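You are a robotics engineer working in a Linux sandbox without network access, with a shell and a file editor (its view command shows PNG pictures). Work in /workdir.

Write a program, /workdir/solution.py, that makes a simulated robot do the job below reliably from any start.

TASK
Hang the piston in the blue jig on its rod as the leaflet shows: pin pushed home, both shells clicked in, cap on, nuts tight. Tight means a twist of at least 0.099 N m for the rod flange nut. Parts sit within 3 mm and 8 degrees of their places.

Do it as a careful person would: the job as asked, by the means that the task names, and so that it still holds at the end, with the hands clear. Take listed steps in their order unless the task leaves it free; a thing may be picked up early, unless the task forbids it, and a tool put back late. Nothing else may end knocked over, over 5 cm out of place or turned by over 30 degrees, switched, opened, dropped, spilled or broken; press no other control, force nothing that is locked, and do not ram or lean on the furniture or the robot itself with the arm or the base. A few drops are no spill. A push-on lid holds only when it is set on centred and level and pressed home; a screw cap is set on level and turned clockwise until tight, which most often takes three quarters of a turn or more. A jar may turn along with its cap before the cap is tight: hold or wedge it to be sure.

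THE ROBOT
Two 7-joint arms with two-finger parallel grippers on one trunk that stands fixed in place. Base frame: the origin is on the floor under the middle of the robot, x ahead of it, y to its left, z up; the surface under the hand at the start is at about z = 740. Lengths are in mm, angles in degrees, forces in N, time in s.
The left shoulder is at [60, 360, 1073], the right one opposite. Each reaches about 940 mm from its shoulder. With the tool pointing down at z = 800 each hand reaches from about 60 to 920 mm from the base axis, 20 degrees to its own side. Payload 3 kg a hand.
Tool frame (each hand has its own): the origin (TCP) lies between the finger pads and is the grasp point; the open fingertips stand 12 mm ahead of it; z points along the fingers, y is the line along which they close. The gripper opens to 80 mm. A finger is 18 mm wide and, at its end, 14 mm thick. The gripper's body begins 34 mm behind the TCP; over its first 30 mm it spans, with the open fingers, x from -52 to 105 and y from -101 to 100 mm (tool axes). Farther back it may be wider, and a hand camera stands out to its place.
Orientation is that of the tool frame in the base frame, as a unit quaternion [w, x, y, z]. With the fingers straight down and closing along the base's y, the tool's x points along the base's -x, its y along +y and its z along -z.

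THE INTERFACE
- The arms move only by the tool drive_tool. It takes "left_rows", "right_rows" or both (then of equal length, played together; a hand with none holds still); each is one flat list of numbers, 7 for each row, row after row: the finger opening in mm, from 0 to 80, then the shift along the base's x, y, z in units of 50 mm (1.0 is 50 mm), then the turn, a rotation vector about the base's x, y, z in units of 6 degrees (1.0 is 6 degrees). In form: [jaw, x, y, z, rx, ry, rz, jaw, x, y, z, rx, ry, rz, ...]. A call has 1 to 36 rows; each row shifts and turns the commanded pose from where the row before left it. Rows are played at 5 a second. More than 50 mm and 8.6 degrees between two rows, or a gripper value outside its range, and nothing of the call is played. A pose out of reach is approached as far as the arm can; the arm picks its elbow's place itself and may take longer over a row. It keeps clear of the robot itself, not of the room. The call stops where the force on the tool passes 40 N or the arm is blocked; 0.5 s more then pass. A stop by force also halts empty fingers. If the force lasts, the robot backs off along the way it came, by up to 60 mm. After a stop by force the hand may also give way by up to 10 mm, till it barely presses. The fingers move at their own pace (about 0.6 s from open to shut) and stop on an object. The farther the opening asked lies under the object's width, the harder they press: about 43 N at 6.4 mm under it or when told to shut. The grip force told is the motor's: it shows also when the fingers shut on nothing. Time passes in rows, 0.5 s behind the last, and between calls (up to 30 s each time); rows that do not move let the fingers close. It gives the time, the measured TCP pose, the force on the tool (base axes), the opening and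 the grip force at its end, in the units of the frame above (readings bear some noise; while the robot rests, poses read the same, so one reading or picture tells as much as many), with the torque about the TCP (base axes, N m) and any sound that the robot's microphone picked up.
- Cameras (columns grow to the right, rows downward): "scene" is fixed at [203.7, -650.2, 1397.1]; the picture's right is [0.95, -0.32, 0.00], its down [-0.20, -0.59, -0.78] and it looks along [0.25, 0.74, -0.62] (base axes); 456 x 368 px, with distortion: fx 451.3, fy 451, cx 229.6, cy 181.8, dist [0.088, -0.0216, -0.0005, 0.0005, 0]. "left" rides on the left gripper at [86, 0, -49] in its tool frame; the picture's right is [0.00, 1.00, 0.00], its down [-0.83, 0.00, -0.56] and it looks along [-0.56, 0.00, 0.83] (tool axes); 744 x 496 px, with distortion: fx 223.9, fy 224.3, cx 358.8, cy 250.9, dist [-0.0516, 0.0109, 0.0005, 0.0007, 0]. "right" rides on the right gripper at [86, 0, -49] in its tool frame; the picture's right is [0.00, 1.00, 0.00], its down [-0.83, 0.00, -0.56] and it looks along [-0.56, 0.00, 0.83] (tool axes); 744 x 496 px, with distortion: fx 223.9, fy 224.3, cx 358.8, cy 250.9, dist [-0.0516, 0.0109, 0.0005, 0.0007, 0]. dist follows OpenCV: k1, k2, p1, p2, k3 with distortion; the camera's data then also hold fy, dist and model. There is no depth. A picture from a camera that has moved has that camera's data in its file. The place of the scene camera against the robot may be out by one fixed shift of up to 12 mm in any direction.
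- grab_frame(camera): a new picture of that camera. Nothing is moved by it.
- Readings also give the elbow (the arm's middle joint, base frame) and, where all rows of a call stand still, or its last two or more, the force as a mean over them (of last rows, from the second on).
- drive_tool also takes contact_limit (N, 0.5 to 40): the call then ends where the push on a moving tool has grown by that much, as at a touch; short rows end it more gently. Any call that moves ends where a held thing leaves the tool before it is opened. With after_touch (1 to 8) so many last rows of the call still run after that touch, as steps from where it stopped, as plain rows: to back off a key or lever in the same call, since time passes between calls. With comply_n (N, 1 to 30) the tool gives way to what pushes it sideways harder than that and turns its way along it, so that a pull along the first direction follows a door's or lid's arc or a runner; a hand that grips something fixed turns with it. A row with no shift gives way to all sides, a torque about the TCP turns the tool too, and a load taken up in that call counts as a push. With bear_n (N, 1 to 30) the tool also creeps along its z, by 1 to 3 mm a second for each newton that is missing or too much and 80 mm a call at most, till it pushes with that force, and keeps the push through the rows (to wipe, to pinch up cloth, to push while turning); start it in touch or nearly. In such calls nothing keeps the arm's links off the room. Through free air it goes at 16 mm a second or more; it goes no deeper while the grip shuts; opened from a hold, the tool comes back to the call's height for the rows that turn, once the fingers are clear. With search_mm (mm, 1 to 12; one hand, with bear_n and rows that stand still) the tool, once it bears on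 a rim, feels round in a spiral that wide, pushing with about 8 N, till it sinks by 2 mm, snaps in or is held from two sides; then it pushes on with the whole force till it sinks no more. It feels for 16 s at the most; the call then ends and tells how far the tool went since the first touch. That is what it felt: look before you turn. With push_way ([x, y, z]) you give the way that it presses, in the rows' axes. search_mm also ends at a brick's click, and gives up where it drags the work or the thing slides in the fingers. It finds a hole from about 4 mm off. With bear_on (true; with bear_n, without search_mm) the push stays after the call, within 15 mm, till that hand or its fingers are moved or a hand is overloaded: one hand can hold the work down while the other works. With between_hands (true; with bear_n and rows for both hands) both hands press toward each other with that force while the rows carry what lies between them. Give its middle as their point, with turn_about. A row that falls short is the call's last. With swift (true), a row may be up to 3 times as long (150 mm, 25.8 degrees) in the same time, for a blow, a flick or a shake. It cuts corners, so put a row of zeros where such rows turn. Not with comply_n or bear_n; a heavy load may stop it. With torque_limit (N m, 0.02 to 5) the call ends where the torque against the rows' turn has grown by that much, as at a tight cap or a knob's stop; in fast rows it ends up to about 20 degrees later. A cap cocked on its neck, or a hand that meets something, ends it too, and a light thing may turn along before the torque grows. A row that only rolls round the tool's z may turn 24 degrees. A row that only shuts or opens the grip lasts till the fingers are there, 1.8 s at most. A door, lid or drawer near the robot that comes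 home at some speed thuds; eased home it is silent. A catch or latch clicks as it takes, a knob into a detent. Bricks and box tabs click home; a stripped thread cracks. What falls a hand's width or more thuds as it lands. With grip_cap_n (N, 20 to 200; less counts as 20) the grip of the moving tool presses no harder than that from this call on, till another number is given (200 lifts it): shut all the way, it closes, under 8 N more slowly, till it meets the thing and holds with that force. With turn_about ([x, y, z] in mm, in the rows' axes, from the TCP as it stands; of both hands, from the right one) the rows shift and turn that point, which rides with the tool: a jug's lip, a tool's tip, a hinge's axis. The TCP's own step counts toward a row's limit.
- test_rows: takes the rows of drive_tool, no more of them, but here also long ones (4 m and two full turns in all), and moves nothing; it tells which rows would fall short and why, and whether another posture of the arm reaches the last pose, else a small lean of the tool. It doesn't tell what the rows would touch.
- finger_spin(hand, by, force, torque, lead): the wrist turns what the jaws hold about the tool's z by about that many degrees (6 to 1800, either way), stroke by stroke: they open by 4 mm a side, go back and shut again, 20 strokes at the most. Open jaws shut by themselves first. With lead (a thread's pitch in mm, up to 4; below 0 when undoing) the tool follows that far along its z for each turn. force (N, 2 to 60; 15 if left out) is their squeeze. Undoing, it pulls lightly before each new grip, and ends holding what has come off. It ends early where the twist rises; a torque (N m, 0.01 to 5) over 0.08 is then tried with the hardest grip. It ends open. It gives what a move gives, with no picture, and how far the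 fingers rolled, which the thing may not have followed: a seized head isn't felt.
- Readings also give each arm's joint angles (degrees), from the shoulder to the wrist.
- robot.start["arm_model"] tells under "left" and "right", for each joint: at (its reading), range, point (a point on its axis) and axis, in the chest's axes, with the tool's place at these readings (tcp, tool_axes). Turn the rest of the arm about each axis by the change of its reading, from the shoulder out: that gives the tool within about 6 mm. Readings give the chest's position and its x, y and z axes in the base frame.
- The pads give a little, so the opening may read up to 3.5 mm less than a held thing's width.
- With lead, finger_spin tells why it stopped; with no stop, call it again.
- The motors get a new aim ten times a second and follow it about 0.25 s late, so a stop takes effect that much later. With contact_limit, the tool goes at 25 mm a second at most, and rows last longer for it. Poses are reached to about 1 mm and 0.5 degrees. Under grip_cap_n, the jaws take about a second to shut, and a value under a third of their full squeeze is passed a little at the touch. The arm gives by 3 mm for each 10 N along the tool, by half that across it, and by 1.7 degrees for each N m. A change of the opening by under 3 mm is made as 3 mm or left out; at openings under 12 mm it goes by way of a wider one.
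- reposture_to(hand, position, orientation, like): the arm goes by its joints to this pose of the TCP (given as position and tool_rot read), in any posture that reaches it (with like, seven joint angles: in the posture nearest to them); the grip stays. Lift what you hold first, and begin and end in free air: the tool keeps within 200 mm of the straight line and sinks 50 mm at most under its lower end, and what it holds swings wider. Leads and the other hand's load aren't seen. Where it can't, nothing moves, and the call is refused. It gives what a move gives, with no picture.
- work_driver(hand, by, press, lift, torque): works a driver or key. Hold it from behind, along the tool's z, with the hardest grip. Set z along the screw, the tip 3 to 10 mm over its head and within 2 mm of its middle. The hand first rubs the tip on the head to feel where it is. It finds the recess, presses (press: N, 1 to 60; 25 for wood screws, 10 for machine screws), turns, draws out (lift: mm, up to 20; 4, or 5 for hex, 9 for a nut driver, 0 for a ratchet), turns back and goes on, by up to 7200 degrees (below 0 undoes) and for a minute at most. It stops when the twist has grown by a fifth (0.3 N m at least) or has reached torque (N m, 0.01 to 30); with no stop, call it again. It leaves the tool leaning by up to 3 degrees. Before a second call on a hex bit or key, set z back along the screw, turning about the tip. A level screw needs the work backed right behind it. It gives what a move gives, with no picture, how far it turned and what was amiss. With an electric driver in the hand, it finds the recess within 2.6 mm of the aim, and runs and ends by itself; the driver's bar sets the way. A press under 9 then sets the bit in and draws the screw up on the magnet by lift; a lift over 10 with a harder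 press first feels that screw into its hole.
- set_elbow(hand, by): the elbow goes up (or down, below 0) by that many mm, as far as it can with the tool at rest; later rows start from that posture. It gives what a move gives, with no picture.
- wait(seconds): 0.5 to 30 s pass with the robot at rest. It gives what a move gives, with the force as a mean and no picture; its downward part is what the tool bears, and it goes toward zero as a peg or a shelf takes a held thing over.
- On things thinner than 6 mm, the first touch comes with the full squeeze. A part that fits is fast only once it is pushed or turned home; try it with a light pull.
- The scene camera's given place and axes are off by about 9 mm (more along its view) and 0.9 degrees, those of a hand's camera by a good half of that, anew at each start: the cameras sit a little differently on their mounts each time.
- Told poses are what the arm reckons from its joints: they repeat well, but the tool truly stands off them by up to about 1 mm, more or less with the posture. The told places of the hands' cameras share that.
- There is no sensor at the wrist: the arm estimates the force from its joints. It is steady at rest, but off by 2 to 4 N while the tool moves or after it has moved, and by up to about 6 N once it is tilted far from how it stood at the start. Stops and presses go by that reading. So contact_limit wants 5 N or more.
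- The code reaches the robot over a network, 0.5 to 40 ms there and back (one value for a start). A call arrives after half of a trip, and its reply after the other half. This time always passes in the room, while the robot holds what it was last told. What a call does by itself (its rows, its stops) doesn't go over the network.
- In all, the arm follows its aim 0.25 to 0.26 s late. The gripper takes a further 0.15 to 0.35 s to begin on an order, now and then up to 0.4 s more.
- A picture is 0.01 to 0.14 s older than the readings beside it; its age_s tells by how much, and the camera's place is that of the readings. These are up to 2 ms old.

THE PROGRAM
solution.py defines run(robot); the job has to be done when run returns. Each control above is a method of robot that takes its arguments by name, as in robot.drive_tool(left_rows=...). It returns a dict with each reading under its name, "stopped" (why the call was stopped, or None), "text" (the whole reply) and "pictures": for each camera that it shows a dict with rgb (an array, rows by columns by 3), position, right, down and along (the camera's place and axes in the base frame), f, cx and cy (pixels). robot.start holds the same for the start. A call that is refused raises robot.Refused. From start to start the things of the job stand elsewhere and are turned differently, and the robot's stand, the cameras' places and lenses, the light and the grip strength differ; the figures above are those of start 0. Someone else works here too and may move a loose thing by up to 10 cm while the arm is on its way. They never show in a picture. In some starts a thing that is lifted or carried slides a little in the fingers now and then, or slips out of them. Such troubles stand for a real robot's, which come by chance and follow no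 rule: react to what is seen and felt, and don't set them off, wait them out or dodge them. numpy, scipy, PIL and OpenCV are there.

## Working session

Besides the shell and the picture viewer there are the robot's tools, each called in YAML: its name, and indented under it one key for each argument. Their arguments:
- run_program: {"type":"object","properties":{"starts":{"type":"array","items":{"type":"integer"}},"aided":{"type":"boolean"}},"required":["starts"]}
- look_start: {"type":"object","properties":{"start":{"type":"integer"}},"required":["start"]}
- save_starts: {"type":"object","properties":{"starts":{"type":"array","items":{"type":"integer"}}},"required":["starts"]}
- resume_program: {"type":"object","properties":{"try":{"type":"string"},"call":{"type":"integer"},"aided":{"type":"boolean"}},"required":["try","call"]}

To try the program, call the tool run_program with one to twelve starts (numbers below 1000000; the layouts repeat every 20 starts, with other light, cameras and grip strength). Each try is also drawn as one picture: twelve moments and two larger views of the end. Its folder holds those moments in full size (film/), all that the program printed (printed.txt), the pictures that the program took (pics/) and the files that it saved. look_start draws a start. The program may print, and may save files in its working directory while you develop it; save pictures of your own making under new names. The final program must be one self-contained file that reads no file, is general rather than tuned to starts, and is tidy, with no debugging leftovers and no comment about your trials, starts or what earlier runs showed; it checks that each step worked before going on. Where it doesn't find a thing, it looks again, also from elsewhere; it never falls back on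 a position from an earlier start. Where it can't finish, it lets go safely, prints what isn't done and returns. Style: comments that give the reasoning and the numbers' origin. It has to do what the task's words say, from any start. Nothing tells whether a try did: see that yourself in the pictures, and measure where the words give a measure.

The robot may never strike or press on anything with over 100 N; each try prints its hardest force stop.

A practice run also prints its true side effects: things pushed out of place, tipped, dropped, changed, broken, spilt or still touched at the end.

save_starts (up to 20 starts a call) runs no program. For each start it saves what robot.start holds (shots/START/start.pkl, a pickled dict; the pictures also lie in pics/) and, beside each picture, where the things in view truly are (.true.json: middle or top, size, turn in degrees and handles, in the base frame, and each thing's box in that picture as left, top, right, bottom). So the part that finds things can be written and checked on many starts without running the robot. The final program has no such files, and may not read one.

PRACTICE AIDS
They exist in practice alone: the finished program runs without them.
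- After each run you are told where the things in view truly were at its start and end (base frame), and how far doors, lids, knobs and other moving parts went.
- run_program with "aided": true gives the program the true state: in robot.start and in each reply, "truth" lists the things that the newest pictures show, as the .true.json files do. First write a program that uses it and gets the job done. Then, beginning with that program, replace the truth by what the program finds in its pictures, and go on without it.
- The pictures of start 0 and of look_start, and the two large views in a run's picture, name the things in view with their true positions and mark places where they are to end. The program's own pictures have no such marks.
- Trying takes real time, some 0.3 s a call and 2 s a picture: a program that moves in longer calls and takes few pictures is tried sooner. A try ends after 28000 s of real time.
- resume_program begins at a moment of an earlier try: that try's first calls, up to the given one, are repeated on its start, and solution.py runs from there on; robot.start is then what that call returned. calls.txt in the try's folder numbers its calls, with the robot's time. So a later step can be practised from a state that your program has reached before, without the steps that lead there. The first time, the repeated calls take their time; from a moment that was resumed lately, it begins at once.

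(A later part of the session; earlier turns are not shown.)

```bash
cd /workdir && cat src/c_kin.py src/d_vision.py
```

```text
# ---------------------------------------------------------------------------------------------
# Arm kinematics, from the arm model that the robot gives at the start
# ---------------------------------------------------------------------------------------------


class Chain:
    """Forward and inverse kinematics of one arm, for many postures at once."""

    def __init__(self, model, chest):
        self.at = np.array(model["at"], float)
        self.lo, self.hi = np.array(model["range"], float).T
        self.points = apply(chest, model["point"])
        self.axes = unit(np.array(model["axis"], float)) @ chest[:3, :3].T
        self.tool = chest @ pose(model["tcp"], squared(np.array(model["tool_axes"]).T))
        self.cross = np.cross(np.eye(3), self.axes[:, None])

    def forward(self, q):
        """Tool poses, and each joint's point and axis, for postures q (n x 7)."""
        a = np.radians(q - self.at)[:, :, None, None]
        turns = np.eye(3) + np.sin(a) * self.cross + (1 - np.cos(a)) * (self.cross @ self.cross)
        R, p = np.tile(np.eye(3), (len(q), 1, 1)), np.zeros((len(q), 3))
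        points, axes = np.empty((2, len(q), 7, 3))
        for j in range(7):
            points[:, j], axes[:, j] = R @ self.points[j] + p, R @ self.axes[j]
            R = R @ turns[:, j]
            p = points[:, j] - R @ self.points[j]
        T = np.tile(np.eye(4), (len(q), 1, 1))
        T[:, :3, :3], T[:, :3, 3] = R @ self.tool[:3, :3], R @ self.tool[:3, 3] + p
        return T, points, axes

    def strain(self, q):
        """How awkward postures are, and its slope: joints near their ends, a straight wrist."""
        u = (2 * q - self.lo - self.hi) / (self.hi - self.lo)
        straight = np.exp(-(q[:, 5] / 20) ** 2)
        cost = (u ** 8).sum(1) * 2 + 0.4 * (u[:, [0, 2, 4]] ** 2).sum(1) + straight
        slope = 16 * u ** 7
        slope[:, [0, 2, 4]] += 0.8 * u[:, [0, 2, 4]]
        slope *= 2 / (self.hi - self.lo)
        slope[:, 5] -= straight * q[:, 5] / 200
        return cost, slope

    def inverse(self, goals, q, rounds=45, ease=True):
        """Postures for the tool poses, from the seeds q, and which of them get there."""
        q = np.array(q, float)
        for k in range(rounds + 1):
            T, points, axes = self.forward(q)
            spin = Rotation.from_matrix(goals[:, :3, :3] @ T[:, :3, :3].transpose(0, 2, 1))
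            # 300 mm of shift weigh as much as one radian: about the length of a link.
            miss = np.c_[(goals[:, :3, 3] - T[:, :3, 3]) / 300, spin.as_rotvec()]
            if k == rounds:
                return q, norm(miss) < 0.004
            Jt = np.concatenate([np.cross(axes, T[:, None, :3, 3] - points) / 300, axes], 2)
            J = Jt.transpose(0, 2, 1)
            free = np.zeros_like(q)
            if ease and k < rounds - 6:
                free = np.clip(-25 * self.strain(q)[1], -0.15, 0.15)
            rest = miss[..., None] - J @ free[..., None]
            step = (Jt @ np.linalg.solve(J @ Jt + 0.002 * np.eye(6), rest))[..., 0] + free
            step /= np.maximum(1, np.abs(step).max(1, keepdims=True) / 0.4)
            q = np.clip(q + np.degrees(step), self.lo + 5, self.hi - 5)

    def reach(self, goals):
        """The easiest posture for each tool pose, and its strain (inf where none gets there)."""
        # The elbow upright or swung either way, and the last joint in either half of its range.
        seeds = np.array([[j1, 10, j3, 120, j5, 50, j7] for j7 in (-130, 30)
                          for j1, j3, j5 in ((15, 0, 0), (50, -40, 50), (10, 30, -80))], float)
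        q, there = self.inverse(np.repeat(goals, len(seeds), 0), np.tile(seeds, (len(goals), 1)))
        cost = self.strain(q)[0]
        cost[~there | (cost > 1.5)] = np.inf    # beyond that the joints leave no room to work
        best = np.arange(len(goals)) * len(seeds) + cost.reshape(-1, len(seeds)).argmin(1)
        return q[best], cost[best]

    def course(self, q0, q1):
        """Postures from q0 to q1 with the TCP on a straight line.

        They lie so close that the TCP strays by under 15 mm on the joints' way between them.
        """
        first, middle, last = self.forward(np.linspace(q0, q1, 3))[0][:, :3, 3]
        stray = norm(middle - (first + last) / 2)
        q = np.linspace(q0, q1, 2 + int(max(np.abs(q1 - q0).max() / 80, np.sqrt(stray / 15))))
        tools = self.forward(q)[0]
        tools[:, :3, 3] = np.linspace(tools[0, :3, 3], tools[-1, :3, 3], len(q))
        on_line, there = self.inverse(tools, q, 20, ease=False)
        return np.where(there[:, None], on_line, q)

    def balls(self, q):
        """Centres and radii of balls that cover the forearm and the wrist."""
        T, points, axes = self.forward(q)
        elbow, wrist, tcp, back = points[:, 3], points[:, 4], T[:, :3, 3], -T[:, :3, 2]
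        centres = [wrist + s * (elbow - wrist) for s in (0, 0.2, 0.4, 0.7, 1)]
        # The forearm holds the wrist by a plate, on the side that faces the other arm at the start.
        centres += [centre - 72 * np.sign(self.points[0, 1]) * axes[:, 5] for centre in centres[:2]]
        centres += [tcp + d * back for d in (130, 170, 210, 250)]
        return np.stack(centres, 1), np.array([55, 55, 60, 65, 75, 56, 50] + [50] * 4)


# ---------------------------------------------------------------------------------------------
# Room for the hand
# ---------------------------------------------------------------------------------------------

# The half of the hand at y >= 0 as boxes in the tool frame: a finger in three pieces (y from its
# pad), the gripper's body, the box on its back and the camera on its stalk.
HAND_LO = np.array([[-9, 0, -6], [-9.5, 6, -15], [-10.5, 9, -34],
                    [-25, 0, -135], [-52, 0, -95], [25, 0, -90]])
HAND_HI = np.array([[9, 14.4, 12.2], [9.5, 21, -6], [10.5, 26, -15],
                    [25, 104, -34], [-25, 18, -42], [107, 25, -35]])
IS_FINGER = np.array([1, 1, 1, 0, 0, 0])
SPARE = 4.5 * (1 - IS_FINGER)       # the body is measured less well than the fingers
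FAR = 40.0                          # clearances are not told apart beyond this


def hand_boxes(count, shut, opened):
    """The hand's boxes with the fingers anywhere between two openings, for `count` poses."""
    lo, hi = (np.tile(corner, (count, 1, 1)) for corner in (HAND_LO, HAND_HI))
    lo[..., 1] += np.outer(np.broadcast_to(shut, count) / 2, IS_FINGER)
    hi[..., 1] += np.outer(np.broadcast_to(opened, count) / 2, IS_FINGER)
    return lo, hi


def hand_height(tools, opened):
    """The z of the hand's lowest point at each tool pose."""
    lo, hi = hand_boxes(len(tools), 0, opened)
    up = tools[:, None, 2, :3].copy()
    up[..., 1] = -np.abs(up[..., 1])
    return (tools[:, None, 2, 3] + np.minimum(up * lo, up * hi).sum(2) - SPARE).min(1)


class Room:
    """What is in the way at one moment: a cloud of points, and all that is under a floor."""

    def __init__(self, floor, bodies):
        self.floor = floor
        self.points = np.vstack([apply(b.T, b.solid.skin) for b in bodies] + [[0, 0, -1000]])
        self.tree = cKDTree(self.points)

    def for_hand(self, tools, shut, opened, swept=0.0):
        """The hand's distance from the points at each pose, and over `swept` mm back along z."""
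        lo, hi = hand_boxes(len(tools), shut, opened)
        lo[..., 2] -= swept
        clear = np.full(len(tools), FAR)
        for i, tool in enumerate(tools):
            centre = apply(tool, (0, 0, -70 - swept / 2))
            near = self.tree.query_ball_point(centre, 125 + FAR + swept / 2)
            if near:
                P = (self.points[near] - tool[:3, 3]) @ tool[:3, :3]
                P[:, 1] = np.abs(P[:, 1])
                out = np.maximum(np.maximum(lo[i, :, None] - P, P - hi[i, :, None]), 0)
                clear[i] = min(FAR, (np.sqrt((out * out).sum(2).min(1)) - SPARE).min())
        return clear

    def for_balls(self, centres, radii=0.0):
        """Clearance of each set of balls (or points) from the points and the floor."""
        distance = self.tree.query(centres, distance_upper_bound=FAR + np.max(radii))[0]
        return np.minimum((np.minimum(distance, centres[..., 2] - self.floor) - radii).min(-1), FAR)


# ---------------------------------------------------------------------------------------------
# Pictures, and fitting the solids' edges to them
# ---------------------------------------------------------------------------------------------


class Body:
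    """A pose to be fitted, with the solid that shows it.

    The prior says how far it is expected from where it starts: three shifts and three turns in
    the axes `frame`, about the point `pivot` of the solid. With no prior it stays as it is.
    A held body's pose is in the tool's frame.
    """

    def __init__(self, solid, T, prior=None, frame=np.eye(3), pivot=(0, 0, 0), held=False):
        self.solid, self.T, self.home, self.held = solid, T.copy(), T.copy(), held
        self.prior = None if prior is None else np.array(prior, float)
        self.frame, self.pivot = frame[:3, :3], np.array(pivot, float)
        self.score = 0.0

    def placed(self, view):
        return view.tool @ self.T if self.held else self.T

    def again(self, nudge=np.zeros(6)):
        """A copy to be fitted anew from where this one has got to, or from a step beside."""
        body = Body(self.solid, self.T, self.prior, self.frame, self.pivot, self.held)
        body.step(np.asarray(nudge, float))
        body.home = body.T
        return body

    def offset(self):
        moved = apply(self.T, self.pivot) - apply(self.home, self.pivot)
        return np.r_[moved @ self.frame, turn_of(self.T @ inv(self.home)) @ self.frame]

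    def step(self, d):
        centre = apply(self.T, self.pivot)
        change = pose(centre + self.frame @ d[:3], turn(self.frame @ d[3:])) @ pose(-centre)
        self.T = change @ self.T


def doubled(v):
    """Flat vectors at twice their angle, and with their length squared."""
    x, y = v[..., 0], v[..., 1]
    return np.stack([x * x - y * y, 2 * x * y], -1)


def told_camera(picture):
    axes = np.array([picture[k] for k in ("right", "down", "along")], float).T
    return pose(picture["position"], squared(axes))


class View:
    """One picture of a hand camera. The mount (a Body) holds that camera's error."""

    def __init__(self, picture, tool, opening, mount):
        self.told, self.tool, self.opening, self.mount = told_camera(picture), tool, opening, mount
        self.focal = np.array([picture["f"], picture.get("fy", picture["f"])])
        self.middle = np.array([picture["cx"], picture["cy"]])
        self.dist = np.array(picture.get("dist", np.zeros(5)), float)
        rgb = picture["rgb"].astype(np.float32)
        # A common brightness, so that one scale of edge strength serves every exposure.
        self.rgb = cv2.GaussianBlur(rgb * (125 / max(np.percentile(rgb, 75), 30)), (0, 0), 0.6)
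        self.size = np.array(rgb.shape[1::-1])
        self.hand = Body(hand_solid(opening), np.eye(4), held=True)
        # Each pixel's edge as a vector at twice its angle: the two sides of a thin wall add up,
        # and speckles cancel. Its length goes from 0 for grain (slope 1) to 1 (slope over 10).
        slopes = [cv2.Sobel(self.rgb, cv2.CV_32F, *d, scale=1 / 8) for d in ((1, 0), (0, 1))]
        edges = doubled(np.stack(slopes, -1)).sum(2)
        self.edges = edges / (norm(edges) + 25)[..., None]

    @property
    def camera(self):
        return self.told @ self.mount.T

    def adrift(self, body, spread):
        """This view with a mount of its own, which may shift by `spread` across the body's ray.

        Along the ray it may shift by 2% more: blur makes things look larger or smaller by that.
        """
        ray = apply(inv(self.told) @ body.placed(self), body.solid.middle)
        across = unit(np.cross((0, 1, 0), ray))
        view = copy(self)
        view.mount = Body(None, self.mount.T, (spread, spread, spread + 0.02 * norm(ray), *[0.01] * 3),
                          np.c_[across, np.cross(unit(ray), across), unit(ray)])
        return view

    def pixels(self, X):
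        """Where points in the camera's frame appear."""
        z = np.maximum(X[..., 2], 1e-3)
        x, y = np.clip(X[..., 0] / z, -3, 3), np.clip(X[..., 1] / z, -3, 3)
        k1, k2, p1, p2, k3 = self.dist
        r = x * x + y * y
        g = 1 + r * (k1 + r * (k2 + r * k3))
        bent = np.stack([x * g + 2 * p1 * x * y + p2 * (r + 2 * x * x),
                         y * g + p1 * (r + 2 * y * y) + 2 * p2 * x * y], -1)
        return bent * self.focal + self.middle

    def project(self, P):
        return self.pixels(apply(inv(self.camera), P))

    def inside(self, uv, margin=5):
        return ((uv > margin) & (uv < self.size - 1 - margin)).all(-1)

    def sample(self, uv, image=None):
        u, v = (np.atleast_2d(uv[..., k]).astype(np.float32) for k in (0, 1))
        return cv2.remap(self.rgb if image is None else image, u, v, cv2.INTER_LINEAR)

    def shows(self, P, screens):
        """Which of the points (base frame) are in the picture and behind none of the screens."""
        keep = self.inside(self.project(P))
        for screen in screens:
            i, back = np.flatnonzero(keep), inv(screen.placed(self))
            keep[i] = ~screen.solid.hides(apply(back, P[i]), apply(back, self.camera[:3, 3]))
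        return keep

    def uncovered(self, screens):
        """A mask that is 0 where the picture shows the hand or one of the screens, else 1."""
        mask = np.ones(self.rgb.shape[:2], np.uint8)
        share = np.arange(4)[:, None] / 4      # the lens bends long edges, so they are cut up
        for screen in (*screens, self.hand):
            to_camera = inv(self.camera) @ screen.placed(self)
            for faces in (f for p in screen.solid.prisms if not p.floor for f in p.faces()):
                X = apply(to_camera, faces)
                X = X[X[..., 2].min(1) > 5, :, None]
                for face in self.pixels(X + share * (np.roll(X, -1, 1) - X)):
                    cv2.fillPoly(mask, [face.reshape(-1, 2).round().astype(np.int32)], 0)
        return cv2.erode(mask, np.ones((5, 5), np.uint8), borderValue=0).astype(np.float32)

    def edge_near(self, uv, normal, reach):
        """Offset along the normal and strength of the likeliest edge within reach pixels."""
        at = np.arange(-reach - 1, reach + 1.01, 0.5)
        line = uv[:, None] + at[:, None] * normal[:, None]
        aside = (normal[:, ::-1] * (1, -1))[:, None]
        profile = sum(self.sample(line + k * aside) for k in (-1, 0, 1)) / 3
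        slope = norm(profile[:, 2:] - profile[:, :-2])
        left, mid, right = slope[:, :-2], slope[:, 1:-1], slope[:, 2:]
        merit = ((mid > left) & (mid >= right)) * np.sqrt(mid) * np.exp(-(at[2:-2] / reach) ** 2)
        best = np.arange(len(uv)), merit.argmax(1)
        a, b, c = left[best], mid[best], right[best]
        offset = at[2:-2][best[1]] + 0.25 * (a - c) / np.minimum(a - 2 * b + c, -1e-6)
        return np.clip(offset, -reach, reach), b * (merit[best] > 0)


def edge_points(body, view, others, spacing=1.8):
    """Points of the body's edges that the view should show: own place, pixel and normal there."""
    T, solid = body.placed(view), body.solid
    eye = apply(inv(T), view.camera[:3, 3])
    P, along = solid.outline(eye, spacing * norm(eye - solid.middle) / view.focal[0])
    screens = [b for b in others if b is not body] + [view.hand] * bool(solid.prisms)
    keep = view.shows(apply(T, P), screens)
    P, along = P[keep], along[keep]
    uv = view.project(apply(T, P))
    return P, uv, unit(view.project(apply(T, P + 0.1 * along)) - uv)[:, ::-1] * (1, -1)


def match_edges(body, view, others, reach):
    """Edge points of the body, the picture's edges nearest to them, normals and weights."""
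    P, uv, normal = edge_points(body, view, others)
    if len(P) < 3:
        return None
    offset, strength = view.edge_near(uv, normal, reach)
    found = uv + normal * offset[:, None]
    parallel = np.clip((unit(view.sample(found, view.edges)[0]) * doubled(normal)).sum(1), 0, 1)
    # Grain gives slopes of about 2 a pixel; from 14 on an edge counts in full.
    return P, found, normal, np.clip((strength - 2.5) / 11.5, 0, 1) * np.sqrt(parallel)


def agreement(body, views, screens, masks=None):
    """How well the pictures show the body's edges: 0.4 to 0.7 if it is there, else under 0.4.

    Edges that cross the body's own count against it. Where a mask is 0 nothing counts for it.
    """
    total, count = 0.0, 20      # a handful of points may lie on edges by chance
    for k, view in enumerate(views):
        _, uv, normal = edge_points(body, view, screens)
        if len(uv):
            along = (view.sample(uv, view.edges)[0] * doubled(normal)).sum(1)
            total += along @ view.sample(uv, masks[k])[0] if masks else along.sum()
            count += len(uv)
    return float(total / count)


def fit(bodies, views, reaches=(5, 3, 2, 1.5), screens=(), mounts=(), masks=None):
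    """Move the bodies (and camera mounts) till their edges lie on the pictures' edges.

    Leaves each body's agreement with the pictures in its score. Returns the first body.
    """
    free = [b for b in (*bodies, *mounts) if b.prior is not None]
    slot = {id(b): slice(6 * k, 6 * k + 6) for k, b in enumerate(free)}
    for reach in reaches:
        matches = [(b, v, m) for b in bodies for v in views
                   for m in [match_edges(b, v, (*bodies, *screens), reach)] if m]
        for _ in range(3):
            H, g = np.zeros((6 * len(free),) * 2), np.zeros(6 * len(free))
            for b, v, (P, uv, normal, weight) in matches:
                T, camera = b.placed(v), v.camera
                W = apply(T, P)
                X = apply(inv(camera), W)
                now = v.pixels(X)
                miss = ((now - uv) * normal).sum(1)
                slope = np.stack([((v.pixels(X + d) - now) * normal).sum(1)
                                  for d in np.eye(3) * 0.05], 1) / 0.05
                J = np.zeros((len(P), len(g)))
                if id(b) in slot:
                    world = slope @ camera[:3, :3].T
                    axes = v.tool[:3, :3] @ b.frame if b.held else b.frame
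                    lever = np.radians(np.cross(W - apply(T, b.pivot), world))
                    J[:, slot[id(b)]] = np.c_[world @ axes, lever @ axes]
                if id(v.mount) in slot:
                    axes = v.mount.T[:3, :3].T @ v.mount.frame
                    lever = np.radians(np.cross(X, slope))
                    J[:, slot[id(v.mount)]] = -np.c_[slope @ axes, lever @ axes]
                # Neighbouring points err together, so each counts as if good to 3 pixels only.
                w = weight / 9 / (1 + (miss / (0.3 * reach)) ** 2)
                H += (J.T * w) @ J
                g += J.T @ (w * miss)
            for b in free:
                s = slot[id(b)]
                H[s, s] += np.diag(b.prior ** -2)
                g[s] += b.offset() / b.prior ** 2
            change = np.linalg.solve(H, -g)
            for b in free:
                b.step(change[slot[id(b)]])
    for b in bodies:
        b.score = agreement(b, views, (*bodies, *screens), masks)
    return bodies[0]


def settle(body, views, screens, masks=None, reaches=(4, 2.5, 1.5)):
    """Fit one body. Of a few near pictures the last counts most: the hand goes on from there."""
    if len(views) > 3:
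        return fit([body], views, reaches, screens, masks=masks)
    views = [view.adrift(body, 0.4 if view is views[-1] else 0.9) for view in views]
    return fit([body], views, reaches, screens, [view.mount for view in views], masks)


def refit(body, views, screens, nudges=(), masks=None):
    """Fit the body anew. Starts that are nudged off it, either way, win only if clearly better."""
    same = settle(body.again(), views, screens, masks)
    others = [settle(body.again(sign * np.array(nudge)), views, screens, masks, (6, 4, 2.5, 1.5))
              for nudge in nudges for sign in (1, -1)]
    return max([same, *others], key=lambda b: b.score + 0.03 * (b is same))


def hemisphere(count):
    """Evenly spread directions with z >= 0 (a golden spiral)."""
    z, a = (np.arange(count) + 0.5) / count, np.arange(count) * 2.39996
    return np.c_[np.sqrt(1 - z * z) * np.cos(a), np.sqrt(1 - z * z) * np.sin(a), z]


class Search:
    """Looks for one solid in a patch of the room (centre, half sizes in x and y).

    The pictures' edges are carried into grids at several heights over the bench, or over the
    floors that lie on it. An edge that truly lies at a grid's height falls on the same cells
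    from all sides, so the solid is found by sliding its edge points over these grids.
    """

    # Edge directions are rounded to these: level ones every 15 degrees, and sloping ones.
    DIRECTIONS = np.vstack([np.c_[arc(1, 0, 165, 12), np.zeros(12)], hemisphere(36)[8:]])

    def __init__(self, solid, views, masks, centre, half, cell, floors=()):
        self.solid, self.views, self.cell, self.layers, self.tensors = solid, views, cell, {}, {}
        self.shape = (2 * np.array(half) / cell).astype(int) + 1
        # The solid's middle lies in the patch; its edges may stand out of it by this many cells.
        self.margin = int(norm(solid.a - solid.middle).max() / cell) + 2
        size = self.shape + 2 * self.margin
        self.grid = np.stack([*(np.indices(size) - self.margin) * cell, np.zeros(size)], -1)
        self.grid += np.asarray(centre, float) - (*half, 0)
        cells = self.grid.reshape(-1, 3)
        for body, prism in ((b, p) for b in floors for p in b.solid.prisms if p.floor):
            cells[prism.contains(apply(inv(body.T), cells)[:, :2]), 2] = centre[2] + prism.hi
        self.images = []
        for view, clear in zip(views, masks):
            # Edges are widened to half a cell, or they would fall between the cells.
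            blur = 0.45 * cell * view.focal[0] / norm(view.camera[:3, 3] - centre)
            edges = cv2.GaussianBlur(view.edges * clear[..., None], (0, 0), blur)
            self.images.append(np.dstack([edges, clear]))

    def tensor(self, level):
        """Q for each cell, such that d Q d says how well an edge along d is seen there."""
        if level not in self.tensors:
            total, count = 0, 0
            for view, image in zip(self.views, self.images):
                X = apply(inv(view.camera) @ shift(0, 0, level * self.cell), self.grid)
                X = X.astype(np.float32)
                c, s, clear = np.moveaxis(view.sample(view.pixels(X), image), -1, 0)
                x, y = (X[..., k] / np.maximum(X[..., 2], 1) for k in (0, 1))
                # Near pictures count more: they show finer detail.
                weight = (X[..., 2] > 20) / (1 + (X * X).sum(-1) / 350 ** 2)
                c, s = (k * weight / np.sqrt(1 + x * x + y * y) for k in (c, s))
                xz, yz, zz = c * x + s * y, s * x - c * y, c * (y * y - x * x) - 2 * s * x * y
                R = view.camera[:3, :3].astype(np.float32)
                total += np.stack([-c, -s, xz, -s, c, yz, xz, yz, zz], -1) @ np.kron(R, R).T
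                count += weight * clear
            # A place that hardly any picture shows gets little evidence.
            self.tensors[level] = total / (count + 0.1 * len(self.views))[..., None]
        return self.tensors[level]

    def layer(self, level, k):
        if (level, k) not in self.layers:
            d = self.DIRECTIONS[k]
            self.layers[level, k] = self.tensor(level) @ np.outer(d, d).ravel().astype(np.float32)
        return self.layers[level, k]

    def places(self, rest, yaws, count=3, lifts=(0,), points=70):
        """The best (strength, pose) with the solid lying as in `rest`, or `lifts` cells higher."""
        rest = shift(*-apply(rest, self.solid.middle)[:2], 0) @ rest
        # The template holds what is seen from above and from four sides, 30 degrees off.
        eyes = apply(inv(rest), np.vstack([[0, 0, 400], np.c_[circle(200, n=4), [350] * 4]]))
        step = 10 * len(self.solid.outline(eyes[1], 2.0)[0]) / points
        P, along = map(np.vstack, zip(*[self.solid.outline(eye, step, (k + 0.5) / 5)
                                        for k, eye in enumerate(eyes)]))
        best, which = np.full(self.shape, -99, np.float32), np.zeros(self.shape, int)
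        poses, (w, h) = [], self.shape
        for yaw in yaws:
            T = rz(yaw) @ rest
            cells = np.round(apply(T, P) / self.cell).astype(int) + (self.margin, self.margin, 0)
            kinds = np.abs(along @ T[:3, :3].T @ self.DIRECTIONS.T).argmax(1)
            for lift in lifts:
                score = np.zeros(self.shape, np.float32)
                for (i, j, level), k in zip(cells.tolist(), kinds.tolist()):
                    score += self.layer(level + lift, k)[i:i + w, j:j + h]
                np.putmask(which, score > best, len(poses))
                np.maximum(best, score, out=best)
                poses.append(shift(0, 0, lift * self.cell) @ T)
        peaks = np.argwhere(best == ndimage.maximum_filter(best, 7))
        peaks = peaks[np.argsort(-best[tuple(peaks.T)])[:count]]
        patch = self.grid[self.margin:, self.margin:]
        return [(float(best[i, j]) / len(P), pose(patch[i, j]) @ poses[which[i, j]])
                for i, j in peaks]


def mount_from_pads(view):
    """The camera's shift on its mount (up to 20 mm) under which the finger pads lie on edges."""
    to_camera = inv(view.told) @ view.tool
    P, along = pad_solid(view.opening).outline(inv(to_camera)[:3, 3], 2.0)
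    X = apply(to_camera, P)
    wanted = -doubled(unit(view.pixels(apply(to_camera, P + 0.1 * along)) - view.pixels(X)))
    edges = cv2.GaussianBlur(view.edges, (0, 0), 0.8)
    across = np.arange(-16, 17)
    shifts = np.stack(np.meshgrid(across, across, np.arange(-20, 21, 1.5)), -1).reshape(-1, 3)
    merit = (view.sample(view.pixels(X - shifts[:, None]), edges) * wanted).sum((1, 2))
    return pose(shifts[merit.argmax()])


def warmth(shell, views, screens):
    """How much redder than blue a shell's faces look: copper 0.25 to 0.4, silver under 0.1."""
    wall = np.vstack([arc(r, -160, -20, 9) for r in (SADDLE, LINING)])
    P = apply(shell.T, np.c_[np.zeros(len(wall)), wall])
    seen = [v.sample(v.project(P))[0][v.shows(P, [shell, v.hand, *screens])] for v in views]
    rgb = np.vstack(seen)
    return float(np.median((rgb[:, 0] - rgb[:, 2]) / (rgb.sum(1) + 20))) if len(rgb) else 0.0


def six_sidedness(nut, view, screens):
    """How far the edges round a standing nut's top keep to six directions.

    Seen from above, its hexagon gives 0.35 to 0.75 and its round flange under 0.1.
    """
    flat = np.moveaxis(np.mgrid[-9:9.1:0.25, -9:9.1:0.25], 0, -1)
    P = np.dstack([flat, np.full(flat.shape[:2], NUT_HEIGHT / 2)]) + apply(nut.T, NUT.middle)
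    dx, dy = np.gradient(view.sample(view.project(P)).sum(-1))
    ring = (norm(flat) > 5.8) & (norm(flat) < 7.7)
    slopes = (dx + 1j * dy)[ring][view.shows(P[ring], [view.hand, *screens])]
    weight = np.abs(slopes) ** 2
    return np.abs(weight @ np.exp(6j * np.angle(slopes))) / weight.sum() if weight.any() else None
```

```bash
cd /workdir && cat src/e_kinds.py src/f_scene.py src/g_arm.py
```

```text
# ---------------------------------------------------------------------------------------------
# How the parts can lie and be held
# ---------------------------------------------------------------------------------------------

TIGHTEST = 0.8          # least clearance of the hand: the arm is only good to about that
STAND_OFF = 45.0        # the hand comes in and goes out along its z over this distance
LET_GO = 8.0            # the jaws open by this much to let go
MOVE = 10.0             # the cost of picking a part up once; a strained posture costs 2 to 4
TIP_EDGE = shift(8.75, 0, -12.2)    # the TCP, from the tips' edge away from the camera
DOWN = ry(180)          # the tool pointing down, its camera toward the robot

# How far a fit may move a part that lies flat, one that may roll, and one that leans on something.
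FLAT, ROLLING = (4, 4, 0.3, 0.05, 0.05, 10), (4, 4, 0.3, 3, 0.05, 10)
# A fit can catch on the wrong edge; it is then freed by one of these steps along the bench.
NUDGES = [(3, 0, 0, 0, 0, 0), (0, 3, 0, 0, 0, 0), (0, 0, 0, 0, 0, 6), (0, 0, 0, 0, 0, 15)]
LEANING, SEATED = (5, 5, 5, 15, 15, 15), (2, 2, 3, 3, 3, 5)
# The same for a part between the pads, as it was gripped and after it has slid.
HELD, SLID = (2, 0.3, 0.7, 0.3, 1.5, 0.3), (2, 0.3, 2, 0.3, 5, 0.3)

# A grip: the tool's pose in the part's frame. Only a final one can bring the part to its place.
Grip = namedtuple("Grip", "T width cost final")
# A way of lying, with the poses from which the part falls into it: (turn off it, height, cost).
Rest = namedtuple("Rest", "T prior drops", defaults=(FLAT, ()))


def grips(point, axis, leans, depth, width, cost=0.0, final=False, aside=0.0):
    """Grips that close along one axis of the part, with the camera on either side.

    The point lies `depth` ahead of the TCP. At a lean of 180 the tool comes from the part's +z
    (from its -y when it closes along z).
    """
    across = {"x": rz(90), "y": np.eye(4), "z": rx(90)}[axis]
    return [Grip(shift(*point) @ across @ ry(lean) @ shift(aside, 0, -depth) @ rz(side),
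                 width, cost, final) for lean in leans for side in (0, 180)]


class Kind:
    """A sort of part.

    Its twins are the turns that leave it as it was. The jaws come at it `slack` wider than it
    is. It is searched for in grids of `cell` mm.
    """

    def __init__(self, solid, twins, all_grips, rests, slack, cell=1.5):
        self.solid, self.twins, self.cell = solid, np.array(twins), cell
        # Leave out the grips in which the part itself would reach the gripper's body.
        itself = Room(-np.inf, [Body(solid, np.eye(4))])
        usable = [g for g in all_grips if itself.for_hand(g.T[None], 200, 200)[0] > 0]
        self.grips = np.array([twin @ g.T for g in usable for twin in twins])
        self.width, self.cost, self.final = (np.repeat(x, len(twins))
                                             for x in list(zip(*usable))[1:])
        self.slack = np.maximum(slack, 22 - self.width)     # a shell's thin wall is curved
        self.rests = [rest._replace(
            T=solid.grounded(rest.T),
            drops=[(shift(0, 0, height) @ solid.grounded(off @ rest.T), height, cost)
                   for off, height, cost in [(np.eye(4), 0, 0), *rest.drops]]) for rest in rests]
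        # Which grips take the part out of each way of lying, and at what cost they leave it there.
        self.takes = np.array([self.off_bench(rest.T, self.slack) for rest in self.rests])
        self.leaves = np.array([
            np.min([self.any_twin(np.where(self.off_bench(T, LET_GO), cost, np.inf))
                    for T, _, cost in rest.drops], 0) for rest in self.rests])

    def off_bench(self, T, slack):
        return hand_height(T @ self.grips, self.width + slack) >= TIGHTEST

    def any_twin(self, costs):
        """Once the part is held, a grip is as good as the best of its twins."""
        return np.repeat(costs.reshape(-1, len(self.twins)).min(1), len(self.twins))

    def route(self, finals, home=None):
        """What is still to pay from each way of lying, and from each grip by putting it down.

        The route ends with one of the grips that have a cost in `finals`, or lying as `home`.
        """
        to_go = np.where(np.arange(len(self.rests)) == home, 0, np.inf)
        for _ in range(len(self.rests) + 1):
            after = (self.leaves + to_go[:, None]).min(0)
            by_grip = MOVE + self.cost + np.minimum(after, finals)
            to_go = np.minimum(to_go, np.where(self.takes, by_grip, np.inf).min(1))
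        return to_go, after

    @cached_property
    def tilts(self):
        """Poses for the ways it may lean on something low, about 16 degrees apart."""
        ups = []
        for up in np.vstack([hemisphere(80), -hemisphere(80)]):
            if not ups or (self.twins[:, :3, :3] @ up @ np.transpose(ups)).max() < 0.98:
                ups.append(up)
        turns = [turn(unit(np.cross(up, (0, 0, 1))) * angle(up, (0, 0, 1))) for up in ups]
        poses = [self.solid.grounded(pose(R=R)) for R in turns]
        return [T for T in poses if apply(T, self.solid.middle)[2] < 45]


HALF_TURN = [np.eye(4), rz(180)]

# The rod is held across its shank. With the camera on the small end's side, a lean of 122 keeps
# the camera over the bench when the rod stands; on the other side, 108 keeps it off the studs.
ROD_KIND = Kind(ROD, HALF_TURN, [
    *grips((0, 0, 57), "y", [122], 6, 22.8, 0.5, final=True),
    *grips((0, 0, 62), "y", [108], 5, 23.3, final=True),
    *grips((0, 0, 62), "y", [55, 90], 7, 23.3),
    *grips((0, 0, 0), "y", [55, 90, 125], 7, 27, 3),
], [Rest(ry(90))], slack=18, cell=2.5)

# The pin is held by its last 9 mm, so that most of it can enter the piston.
PIN_KIND = Kind(PIN, [flip @ rx(a) for flip in HALF_TURN for a in range(0, 360, 15)], [
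    *grips((-30, 0, 8), "y", [153], 0, 18, final=True),
    *grips((-29, 0, 8), "y", [160], 0, 18, 0.5, final=True),
    *grips((-20, 0, 0), "y", [90, 135], 8, 18),
    *grips((0, 0, 0), "y", [180], 6, 18),
], [Rest(np.eye(4)), Rest(ry(90))], slack=24)

# A shell can only be fitted while held by the edges of one end, and these are only free when it
# lies on its back. From its edge it is tipped over, held across its ends; the camera's stalk
# keeps that turn 16 degrees short, and it falls the rest. It settles rolled by 11 degrees.
SHELL_OVERLAP = 5.5     # the fingertips reach this far down the end by which it is fitted
SHELL_KIND = Kind(SHELL, HALF_TURN, [
    *grips((0, 21.4, -0.8), "x", [180], 12.2 - SHELL_OVERLAP, 18, final=True),
    *grips((0, 21.4, -0.8), "x", [169, 191], 12.2 - SHELL_OVERLAP, 18, 0.5, final=True),
    *grips((-13, 0, -1), "y", [138], 0, 45),
    *grips((-10, 0, -3), "y", [90], 0, 45),
    *grips((-12, 0, -2), "y", [55, 70, 115], 0, 45, 0.5),
    *grips((0, 0, -3), "y", [180], 7, 45),
    *grips((0, 0, -21.4), "x", [0, 45], 6, 18, 0.5),
    *[g._replace(T=rx(a) @ g.T) for a in range(-60, 61, 30)
      for g in grips((-3, 0, -21.4), "z", [60, 90, 120], 7, 2, 1.0)],
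], [Rest(ry(90)),
    Rest(rx(11), ROLLING, [(ry(16) @ rx(-11), 0, 0.5), (rx(94), 0, 3)]),
    Rest(rx(180))], slack=13)

# The cap is held at one lug, the pads a little toward the side they come from. It is turned over
# in two quarter turns, standing on its end in between.
CAP_KIND = Kind(CAP, HALF_TURN, [
    *[g for lean in range(0, 360, 12)
      for g in grips((0, 30, 14 - 3 * np.cos(np.radians(lean))), "x", [lean], 4, 22,
                     final=abs(lean - 180) <= 48)],
    *grips((0, 31, 14), "z", range(0, 360, 15), 8, CAP_HEIGHT, 0.5),
], [Rest(rx(180)), Rest(rx(90)), Rest(np.eye(4)), Rest(ry(90))], slack=14, cell=2.0)
BORE_UP = 0

# A nut that lies on its side or on its head is tipped by 62 degrees, past its balance at about
# 50. It is so small that it has to be held in a corner of the pads for that.
NUT_KIND = Kind(NUT, [rz(a) for a in range(0, 360, 60)], [
    *grips((0, 0, 6), "y", [180], 9.2, 13, final=True),
    *[g for lean, off in product((160, 145), (-4, -10.5))
      for g in grips((off, 0, 1.8), "y", [lean], 12.2, 13, 1, aside=-9)],
    *grips((0, 0, 6), "y", [0], 9.2, 15),
    *grips((0, 0, 6), "x", [90], 9.2, 15),
    *[g for aside in (-5.5, 5.5) for g in grips((0, 0, 6), "x", [40, 130], 8.9, 15, aside=aside)],
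], [*[Rest(T, FLAT, [(rx(a), 3, 1) for a in (-28, 28)]) for T in (np.eye(4), rx(90))],
    Rest(rx(180))], slack=16)


# ---------------------------------------------------------------------------------------------
# What is known of the bench
# ---------------------------------------------------------------------------------------------

TOLD_BENCH = 740.0      # the height that the robot's description gives
OVER_ALL = 270.0        # nothing on the bench is taller than the leaflet
DOUBTFUL, SURE = 0.33, 0.45     # scores: true fits seldom lie under the one, false over the other
STANDING = (4, 4, 0.01, 0.01, 0.01, 10)     # how far a fit may move a fixture


class Setback(Exception):
    """Something went wrong in a way from which the step can be tried again."""


class Part:
    def __init__(self, name, kind, copper=None):
        self.name, self.kind, self.solid, self.copper = name, kind, kind.solid, copper
        self.body = None    # where it lies, or how it is held; None while it is lost
        self.last = None    # the point where it was lost
        self.seat = self.route = None   # where it is to go and how, once it is its turn

    @property
    def middle(self):
        return apply(self.body.T, self.solid.middle)

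    @property
    def lost_over_seat(self):
        """Then it may have fallen into its place, or part of the way."""
        return (self.body is None and self.last is not None and self.seat is not None and any(
            norm((self.last - apply(body.T, self.solid.middle))[:2]) < 20
            for body in self.seat.landings(self)))

    def lying(self, T, prior):
        level = rz(np.degrees(np.arctan2(T[1, 0], T[0, 0])))
        return Body(self.solid, T, prior, level, self.solid.middle)

    def looks_like(self, body, views, screens):
        """What edges do not tell: the shells' colours, and which way up a nut stands."""
        if self.kind is NUT_KIND and abs(body.T[2, 2]) > 0.9:
            eyes = [view.camera[:3, 3] - body.T[:3, 3] for view in views]
            shares = [six_sidedness(body, view, screens) for view, eye in zip(views, eyes)
                      if norm(eye) < 260 and angle(eye, (0, 0, 1)) < 25]
            shares = [share for share in shares if share is not None]
            on_head = max(shares) < 0.22 if shares else self.body and self.body.T[2, 2] < -0.9
            return bool(on_head) == (body.T[2, 2] < 0)
        return self.copper is None or self.copper == (warmth(body, views, screens) > 0.16)

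    def lose(self, tool=np.eye(4)):
        self.last, self.body = apply(tool, self.middle), None


class Scene:
    """The things that stay where they are (the growing assembly too), and the loose parts."""

    def __init__(self, parts):
        self.floor = TOLD_BENCH + OVER_ALL      # till the jig is found
        self.fixed, self.loose = {}, list(parts)
        self.decoys = []    # what passed for a part from afar, but not from near

    def bodies(self, *without):
        known = [*self.fixed.values(), *(part.body for part in self.loose)]
        return [b for b in known if b and b not in without]

    def room(self, *without):
        return Room(self.floor, [b for b in self.bodies(*without) if not b.held])

    def beside_jig(self, dx, dy, dz=0.0):
        return self.fixed["jig"].T[:3, 3] + (dx, dy, dz)

    def on_bench(self, point):
        """Well away from its edges, which run 245 mm before the jig and 305 mm to its left."""
        dx, dy, _ = point - self.beside_jig(0, 0)
        return dx > -205 and dy < 260

    def find_jig(self, view):
        """Look for the jig, roughly, in one picture from high up."""
        centre = 600, view.camera[1, 3], TOLD_BENCH
        search = Search(JIG, [view], [view.uncovered([])], centre, (330, 330), 3.0)
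        strength, T = search.places(np.eye(4), range(-20, 21, 4), points=150)[0]
        if strength < 0.18:     # other things on the bench reach 0.17 at most
            return False
        self.floor = TOLD_BENCH
        # Till it is seen, the leaflet is taken to stand as near behind the jig as it can.
        self.fixed = {"jig": Body(JIG, T), "piston": Body(PISTON, T @ shift(0, 0, BORE_HEIGHT)),
                      "leaflet": Body(LEAFLET, shift(125, 0, 0) @ pose(T[:3, 3])),
                      "neighbour": Body(NEIGHBOUR, pose(T[:3, 3]))}
        return True

    def calibrate(self, views):
        """Fit the jig, the piston and the cameras' mounts together.

        The finger pads fix each camera's shift, and the jig seen from all sides its turn.
        """
        mounts = list({id(view.mount): view.mount for view in views}.values())
        pads = Body(pad_solid(views[0].opening), np.eye(4), held=True)
        jig = Body(JIG, self.fixed["jig"].T, (10, 10, 2, 0.01, 0.01, 3))
        fit([jig, pads], views, (6, 4, 3, 2), [self.fixed["piston"]], mounts)
        # The pictures give the height to about 1 mm; a told height that agrees is the better one.
        if abs(jig.T[2, 3] - TOLD_BENCH) < 3:
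            jig.T[2, 3] = TOLD_BENCH
        jig = Body(JIG, jig.T, (3, 3, 0.01, 0.01, 0.01, 1))
        piston = Body(PISTON, jig.T @ shift(0, 0, BORE_HEIGHT), (1, 1, 0.3, 0.01, 0.01, 2))
        fit([jig, piston, pads], views, (3, 2, 1.5), mounts=mounts)
        self.floor = jig.T[2, 3]
        self.fixed.update(jig=jig, piston=piston)
        return min(jig.score, piston.score) > DOUBTFUL

    def find_fixtures(self, views):
        """Find the leaflet, the tray and the pin's board, which the hands have to keep off."""
        for name, solid, centre, half, cell, yaws in (
                ("leaflet", LEAFLET, (180, 0), (150, 200), 4.0, range(-30, 31, 2)),
                ("tray", TRAY, (-20, -100), (260, 440), 3.0, range(0, 180, 4)),
                ("board", BOARD, (-20, -50), (260, 360), 2.5, range(0, 360, 3))):
            screens = self.bodies(self.fixed.get(name))
            masks = [view.uncovered(screens) for view in views]
            search = Search(solid, views, masks, self.beside_jig(*centre), half, cell)
            found = [(strength, fit([Body(solid, T, STANDING)], views, (5, 3, 2), screens))
                     for strength, T in search.places(np.eye(4), yaws, points=90)]
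            best = max(found, key=lambda f: f[0] + f[1].score / 2)[1]
            if best.score > DOUBTFUL:
                self.fixed[name] = best

    def take_stock(self, views):
        """Look in pictures of the whole work place for the fixtures, and for each lost part."""
        self.find_fixtures(views)
        for part in self.loose:
            if part.body is None:
                self.locate(part, views, self.beside_jig(-20, -50), (260, 360))

    def expected(self, part):
        """Where the part is likely to be, each pose with a bonus over what a search finds."""
        guesses = []
        if part.body:
            # In shadow a part may show too few edges for a fit, so a sure one is not given up soon.
            flat, sure = part.body.prior[2] < LEANING[2], part.body.score > SURE
            guesses.append((part.body.again(), (0.04 if flat else -0.06) + 0.08 * sure))
        elif part.lost_over_seat:
            guesses += [(body, 0.04) for body in part.seat.landings(part)]
        if part.kind is PIN_KIND and "board" in self.fixed:
            # The pin mirrors what is round it, so its edges mislead; its rails are more exact.
            board = self.fixed["board"].T
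            guesses += [(Body(PIN, board @ shift(x, 0, 0) @ PIN_ON_BOARD, (4, *[0.01] * 5), board),
                         0.15) for x in range(-15, 16, 5)]
        return guesses

    def locate(self, part, views, centre, half):
        """Find the part within half (x, y) of the centre; tell whether it was found."""
        kind, screens = part.kind, self.bodies(part.body) + self.decoys
        masks = [view.uncovered(screens) for view in views]
        centre = np.r_[centre[:2], self.floor]
        radius = norm(part.solid.a - part.solid.middle).max()

        def search(cell, rests, lifts, count):
            grid = Search(part.solid, views, masks, centre, half, cell, self.fixed.values())
            yaws = np.arange(0, 180, np.degrees(2 * cell / radius))     # two cells at the far end
            # Most parts look much the same when turned by half, so both ways get their chance.
            places = [(strength + bonus / 2, part.lying(T, prior), bonus)
                      for (rest, prior, bonus), way in product(rests, (0, 180))
                      for strength, T in grid.places(rest, yaws + way, 3, lifts)]
            return [place[1:] for place in sorted(places, key=lambda p: -p[0])[:count]]

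        def judge(guesses):
            for body, bonus in guesses:
                # Searched guesses could borrow the edges of other things.
                settle(body, views, screens, masks if bonus < 0.04 else None)
                if body.score + bonus / 2 > DOUBTFUL and part.looks_like(body, views, screens):
                    yield body.score + bonus, body

        near = [(body, bonus) for body, bonus in self.expected(part)
                if (np.abs(apply(body.T, part.solid.middle) - centre)[:2] < half).all()]
        # The first way of lying is the usual one.
        level = [(rest.T, rest.prior, -0.04 * (k > 0)) for k, rest in enumerate(kind.rests)]
        guesses = near + search(kind.cell, level, [0], 8)
        found = list(judge(guesses))
        if max([merit for merit, _ in found], default=0) < SURE:
            # It may lean on something, or lie on the board or the jig's plate.
            leaning = [(T, LEANING, -0.08) for T in [rest.T for rest in kind.rests] + kind.tilts]
            found += judge([(part.lying(body.T, LEANING), -0.08) for body, _ in guesses[:3]]
                           + search(kind.cell + 1, leaning, range(5), 12))
        if found:
            body = max(found, key=lambda f: f[0])[1]
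            start = apply(body.home, part.solid.skin)[:, 2].min()
            if body.prior[5] >= FLAT[5]:
                body = refit(body, views, screens, NUDGES, masks)
            # The pictures' heights are good to 1 mm; what the part lies on is known better.
            lowest = apply(body.T, part.solid.skin)[:, 2].min()
            body.T[2, 3] += max(self.floor, start if body.prior[2] < 1 else lowest) - lowest
            part.body = body
        return bool(found)


# ---------------------------------------------------------------------------------------------
# One arm
# ---------------------------------------------------------------------------------------------

TOUCH = 8.0     # a touch: the force reading wanders by up to 6 N when the tool is tilted


class Arm:
    """Moves in absolute poses. `aim` follows the commanded pose, from which rows are counted."""

    def __init__(self, robot, side, readings, sounds):
        self.robot, self.side, self.readings, self.sounds = robot, side, readings, sounds
        self.sign = 1 if side == "left" else -1
        chest = pose(readings["chest position"], squared(np.array(readings["chest axes"]).T))
        self.chain = Chain(readings["arm_model"][side], chest)
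        self.mount = Body(None, np.eye(4), (6, 6, 6, 0.7, 0.7, 0.7))
        self.tool_in_camera = inv(told_camera(readings["pictures"][side])) @ self.tool
        self.aim, self.jaw, self.parked = self.tool, 80.0, False
        self.part, self.grip, self.held_width = None, None, 0.0
        self.way_out = None     # a free pose, while the hand is in among things

    @property
    def tool(self):
        w, *xyz = self.readings[self.side + "_tool_rot"]
        R = Rotation.from_quat([*xyz, w]).as_matrix()
        return pose(self.readings[self.side + "_position"], R)

    @property
    def joints(self):
        return np.array(self.readings[self.side + "_joint angles"], float)

    @property
    def width(self):
        return float(self.readings[self.side + "_width"])

    def call(self, control, **arguments):
        """Run one of the robot's controls, and return why it stopped ("" if it did not)."""
        try:
            reply = getattr(self.robot, control)(**arguments)
        except self.robot.Refused as refusal:
            return f"refused: {refusal}"
        self.readings.update(reply)
        self.sounds.append(str(reply.get("heard", "")))
        stopped = reply["stopped"] or ""
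        if self.part and ("left the tool" in stopped or self.width < self.held_width / 2):
            part, self.part, self.aim = self.part, None, self.tool
            part.lose(self.tool)
            raise Setback(f"the {part.name} slipped out of the fingers")
        return stopped

    def drive(self, row, count=1, **options):
        rows = [float(x) for x in (self.jaw, *row)] * count
        return self.call("drive_tool", **{self.side + "_rows": rows}, **options)

    def look(self):
        picture = self.robot.grab_frame(camera=self.side)["pictures"][self.side]
        # The arm may still creep a little after a move; the picture's own data are the newest.
        return View(picture, told_camera(picture) @ self.tool_in_camera, self.width, self.mount)

    def set_jaw(self, opening):
        self.jaw = float(np.clip(opening, 0, 80))
        if abs(self.width - self.jaw) > 1.5:
            self.drive(np.zeros(6))

    def line(self, goal, step, **options):
        """Rows along the straight way to the goal; 8 degrees a row is just under the limit."""
        start = self.aim
        d, w = goal[:3, 3] - start[:3, 3], turn_of(goal @ inv(start))
        count = int(np.ceil(max(norm(d) / step, norm(w) / 8, 1)))
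        self.aim = goal
        for done in range(0, count, 36):
            stopped = self.drive(np.r_[d / 50, w / 6] / count, min(36, count - done), **options)
            if "as much as was asked" in stopped:
                # After a touch the commanded pose lies on the line, as far along as the tool.
                share = np.clip((self.tool[:3, 3] - start[:3, 3]) @ d / (d @ d + 1e-6), 0, 1)
                self.aim = pose(start[:3, 3] + share * d, turn(share * w) @ start[:3, :3])
                return True
            if stopped:
                self.aim = self.tool
                if "contact_limit" in options and "passed its limit" in stopped:
                    return True
                raise Setback(f"the {self.side} arm was stopped ({stopped[:80]})")
        return False

    def glide(self, goal):
        """Straight through free air. The arm lands within 1 mm; a wider miss is made good once."""
        for limit in (1.6, 4.0):
            self.line(goal, 25 if self.part else 40)
            if np.max(gap(self.tool, goal)) < limit:
                return
            self.aim = self.tool
        raise Setback(f"the {self.side} arm fell short")

    def creep(self, goal, force=TOUCH, step=4.0):
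        """Slowly toward the goal; tell whether a touch of that force ended the move."""
        return self.line(goal, step, contact_limit=force)

    def swing(self, goal, posture):
        """By the joints; tell whether the robot found a way."""
        x, y, z, w = Rotation.from_matrix(goal[:3, :3]).as_quat().tolist()
        stopped = self.call("reposture_to", hand=self.side, position=goal[:3, 3].tolist(),
                            orientation=[w, x, y, z], like=posture.tolist())
        there = not stopped and np.max(gap(self.tool, goal)) < 5
        self.aim = goal if there else self.tool
        return there

    def withdraw(self):
        if self.way_out is not None:
            goal, self.way_out = self.way_out, None
            self.glide(goal)

    def clearance(self, room, tools):
        """The least room that the hand and what it holds have at any of these poses."""
        least = min(room.for_hand(tools, self.width, self.width).min(),
                    hand_height(tools, self.width).min() - room.floor)
        if self.part:
            skin = apply(self.part.body.T, self.part.solid.skin[::3])
            least = min(least, room.for_balls(apply_all(tools, skin)).min())
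        return least
```

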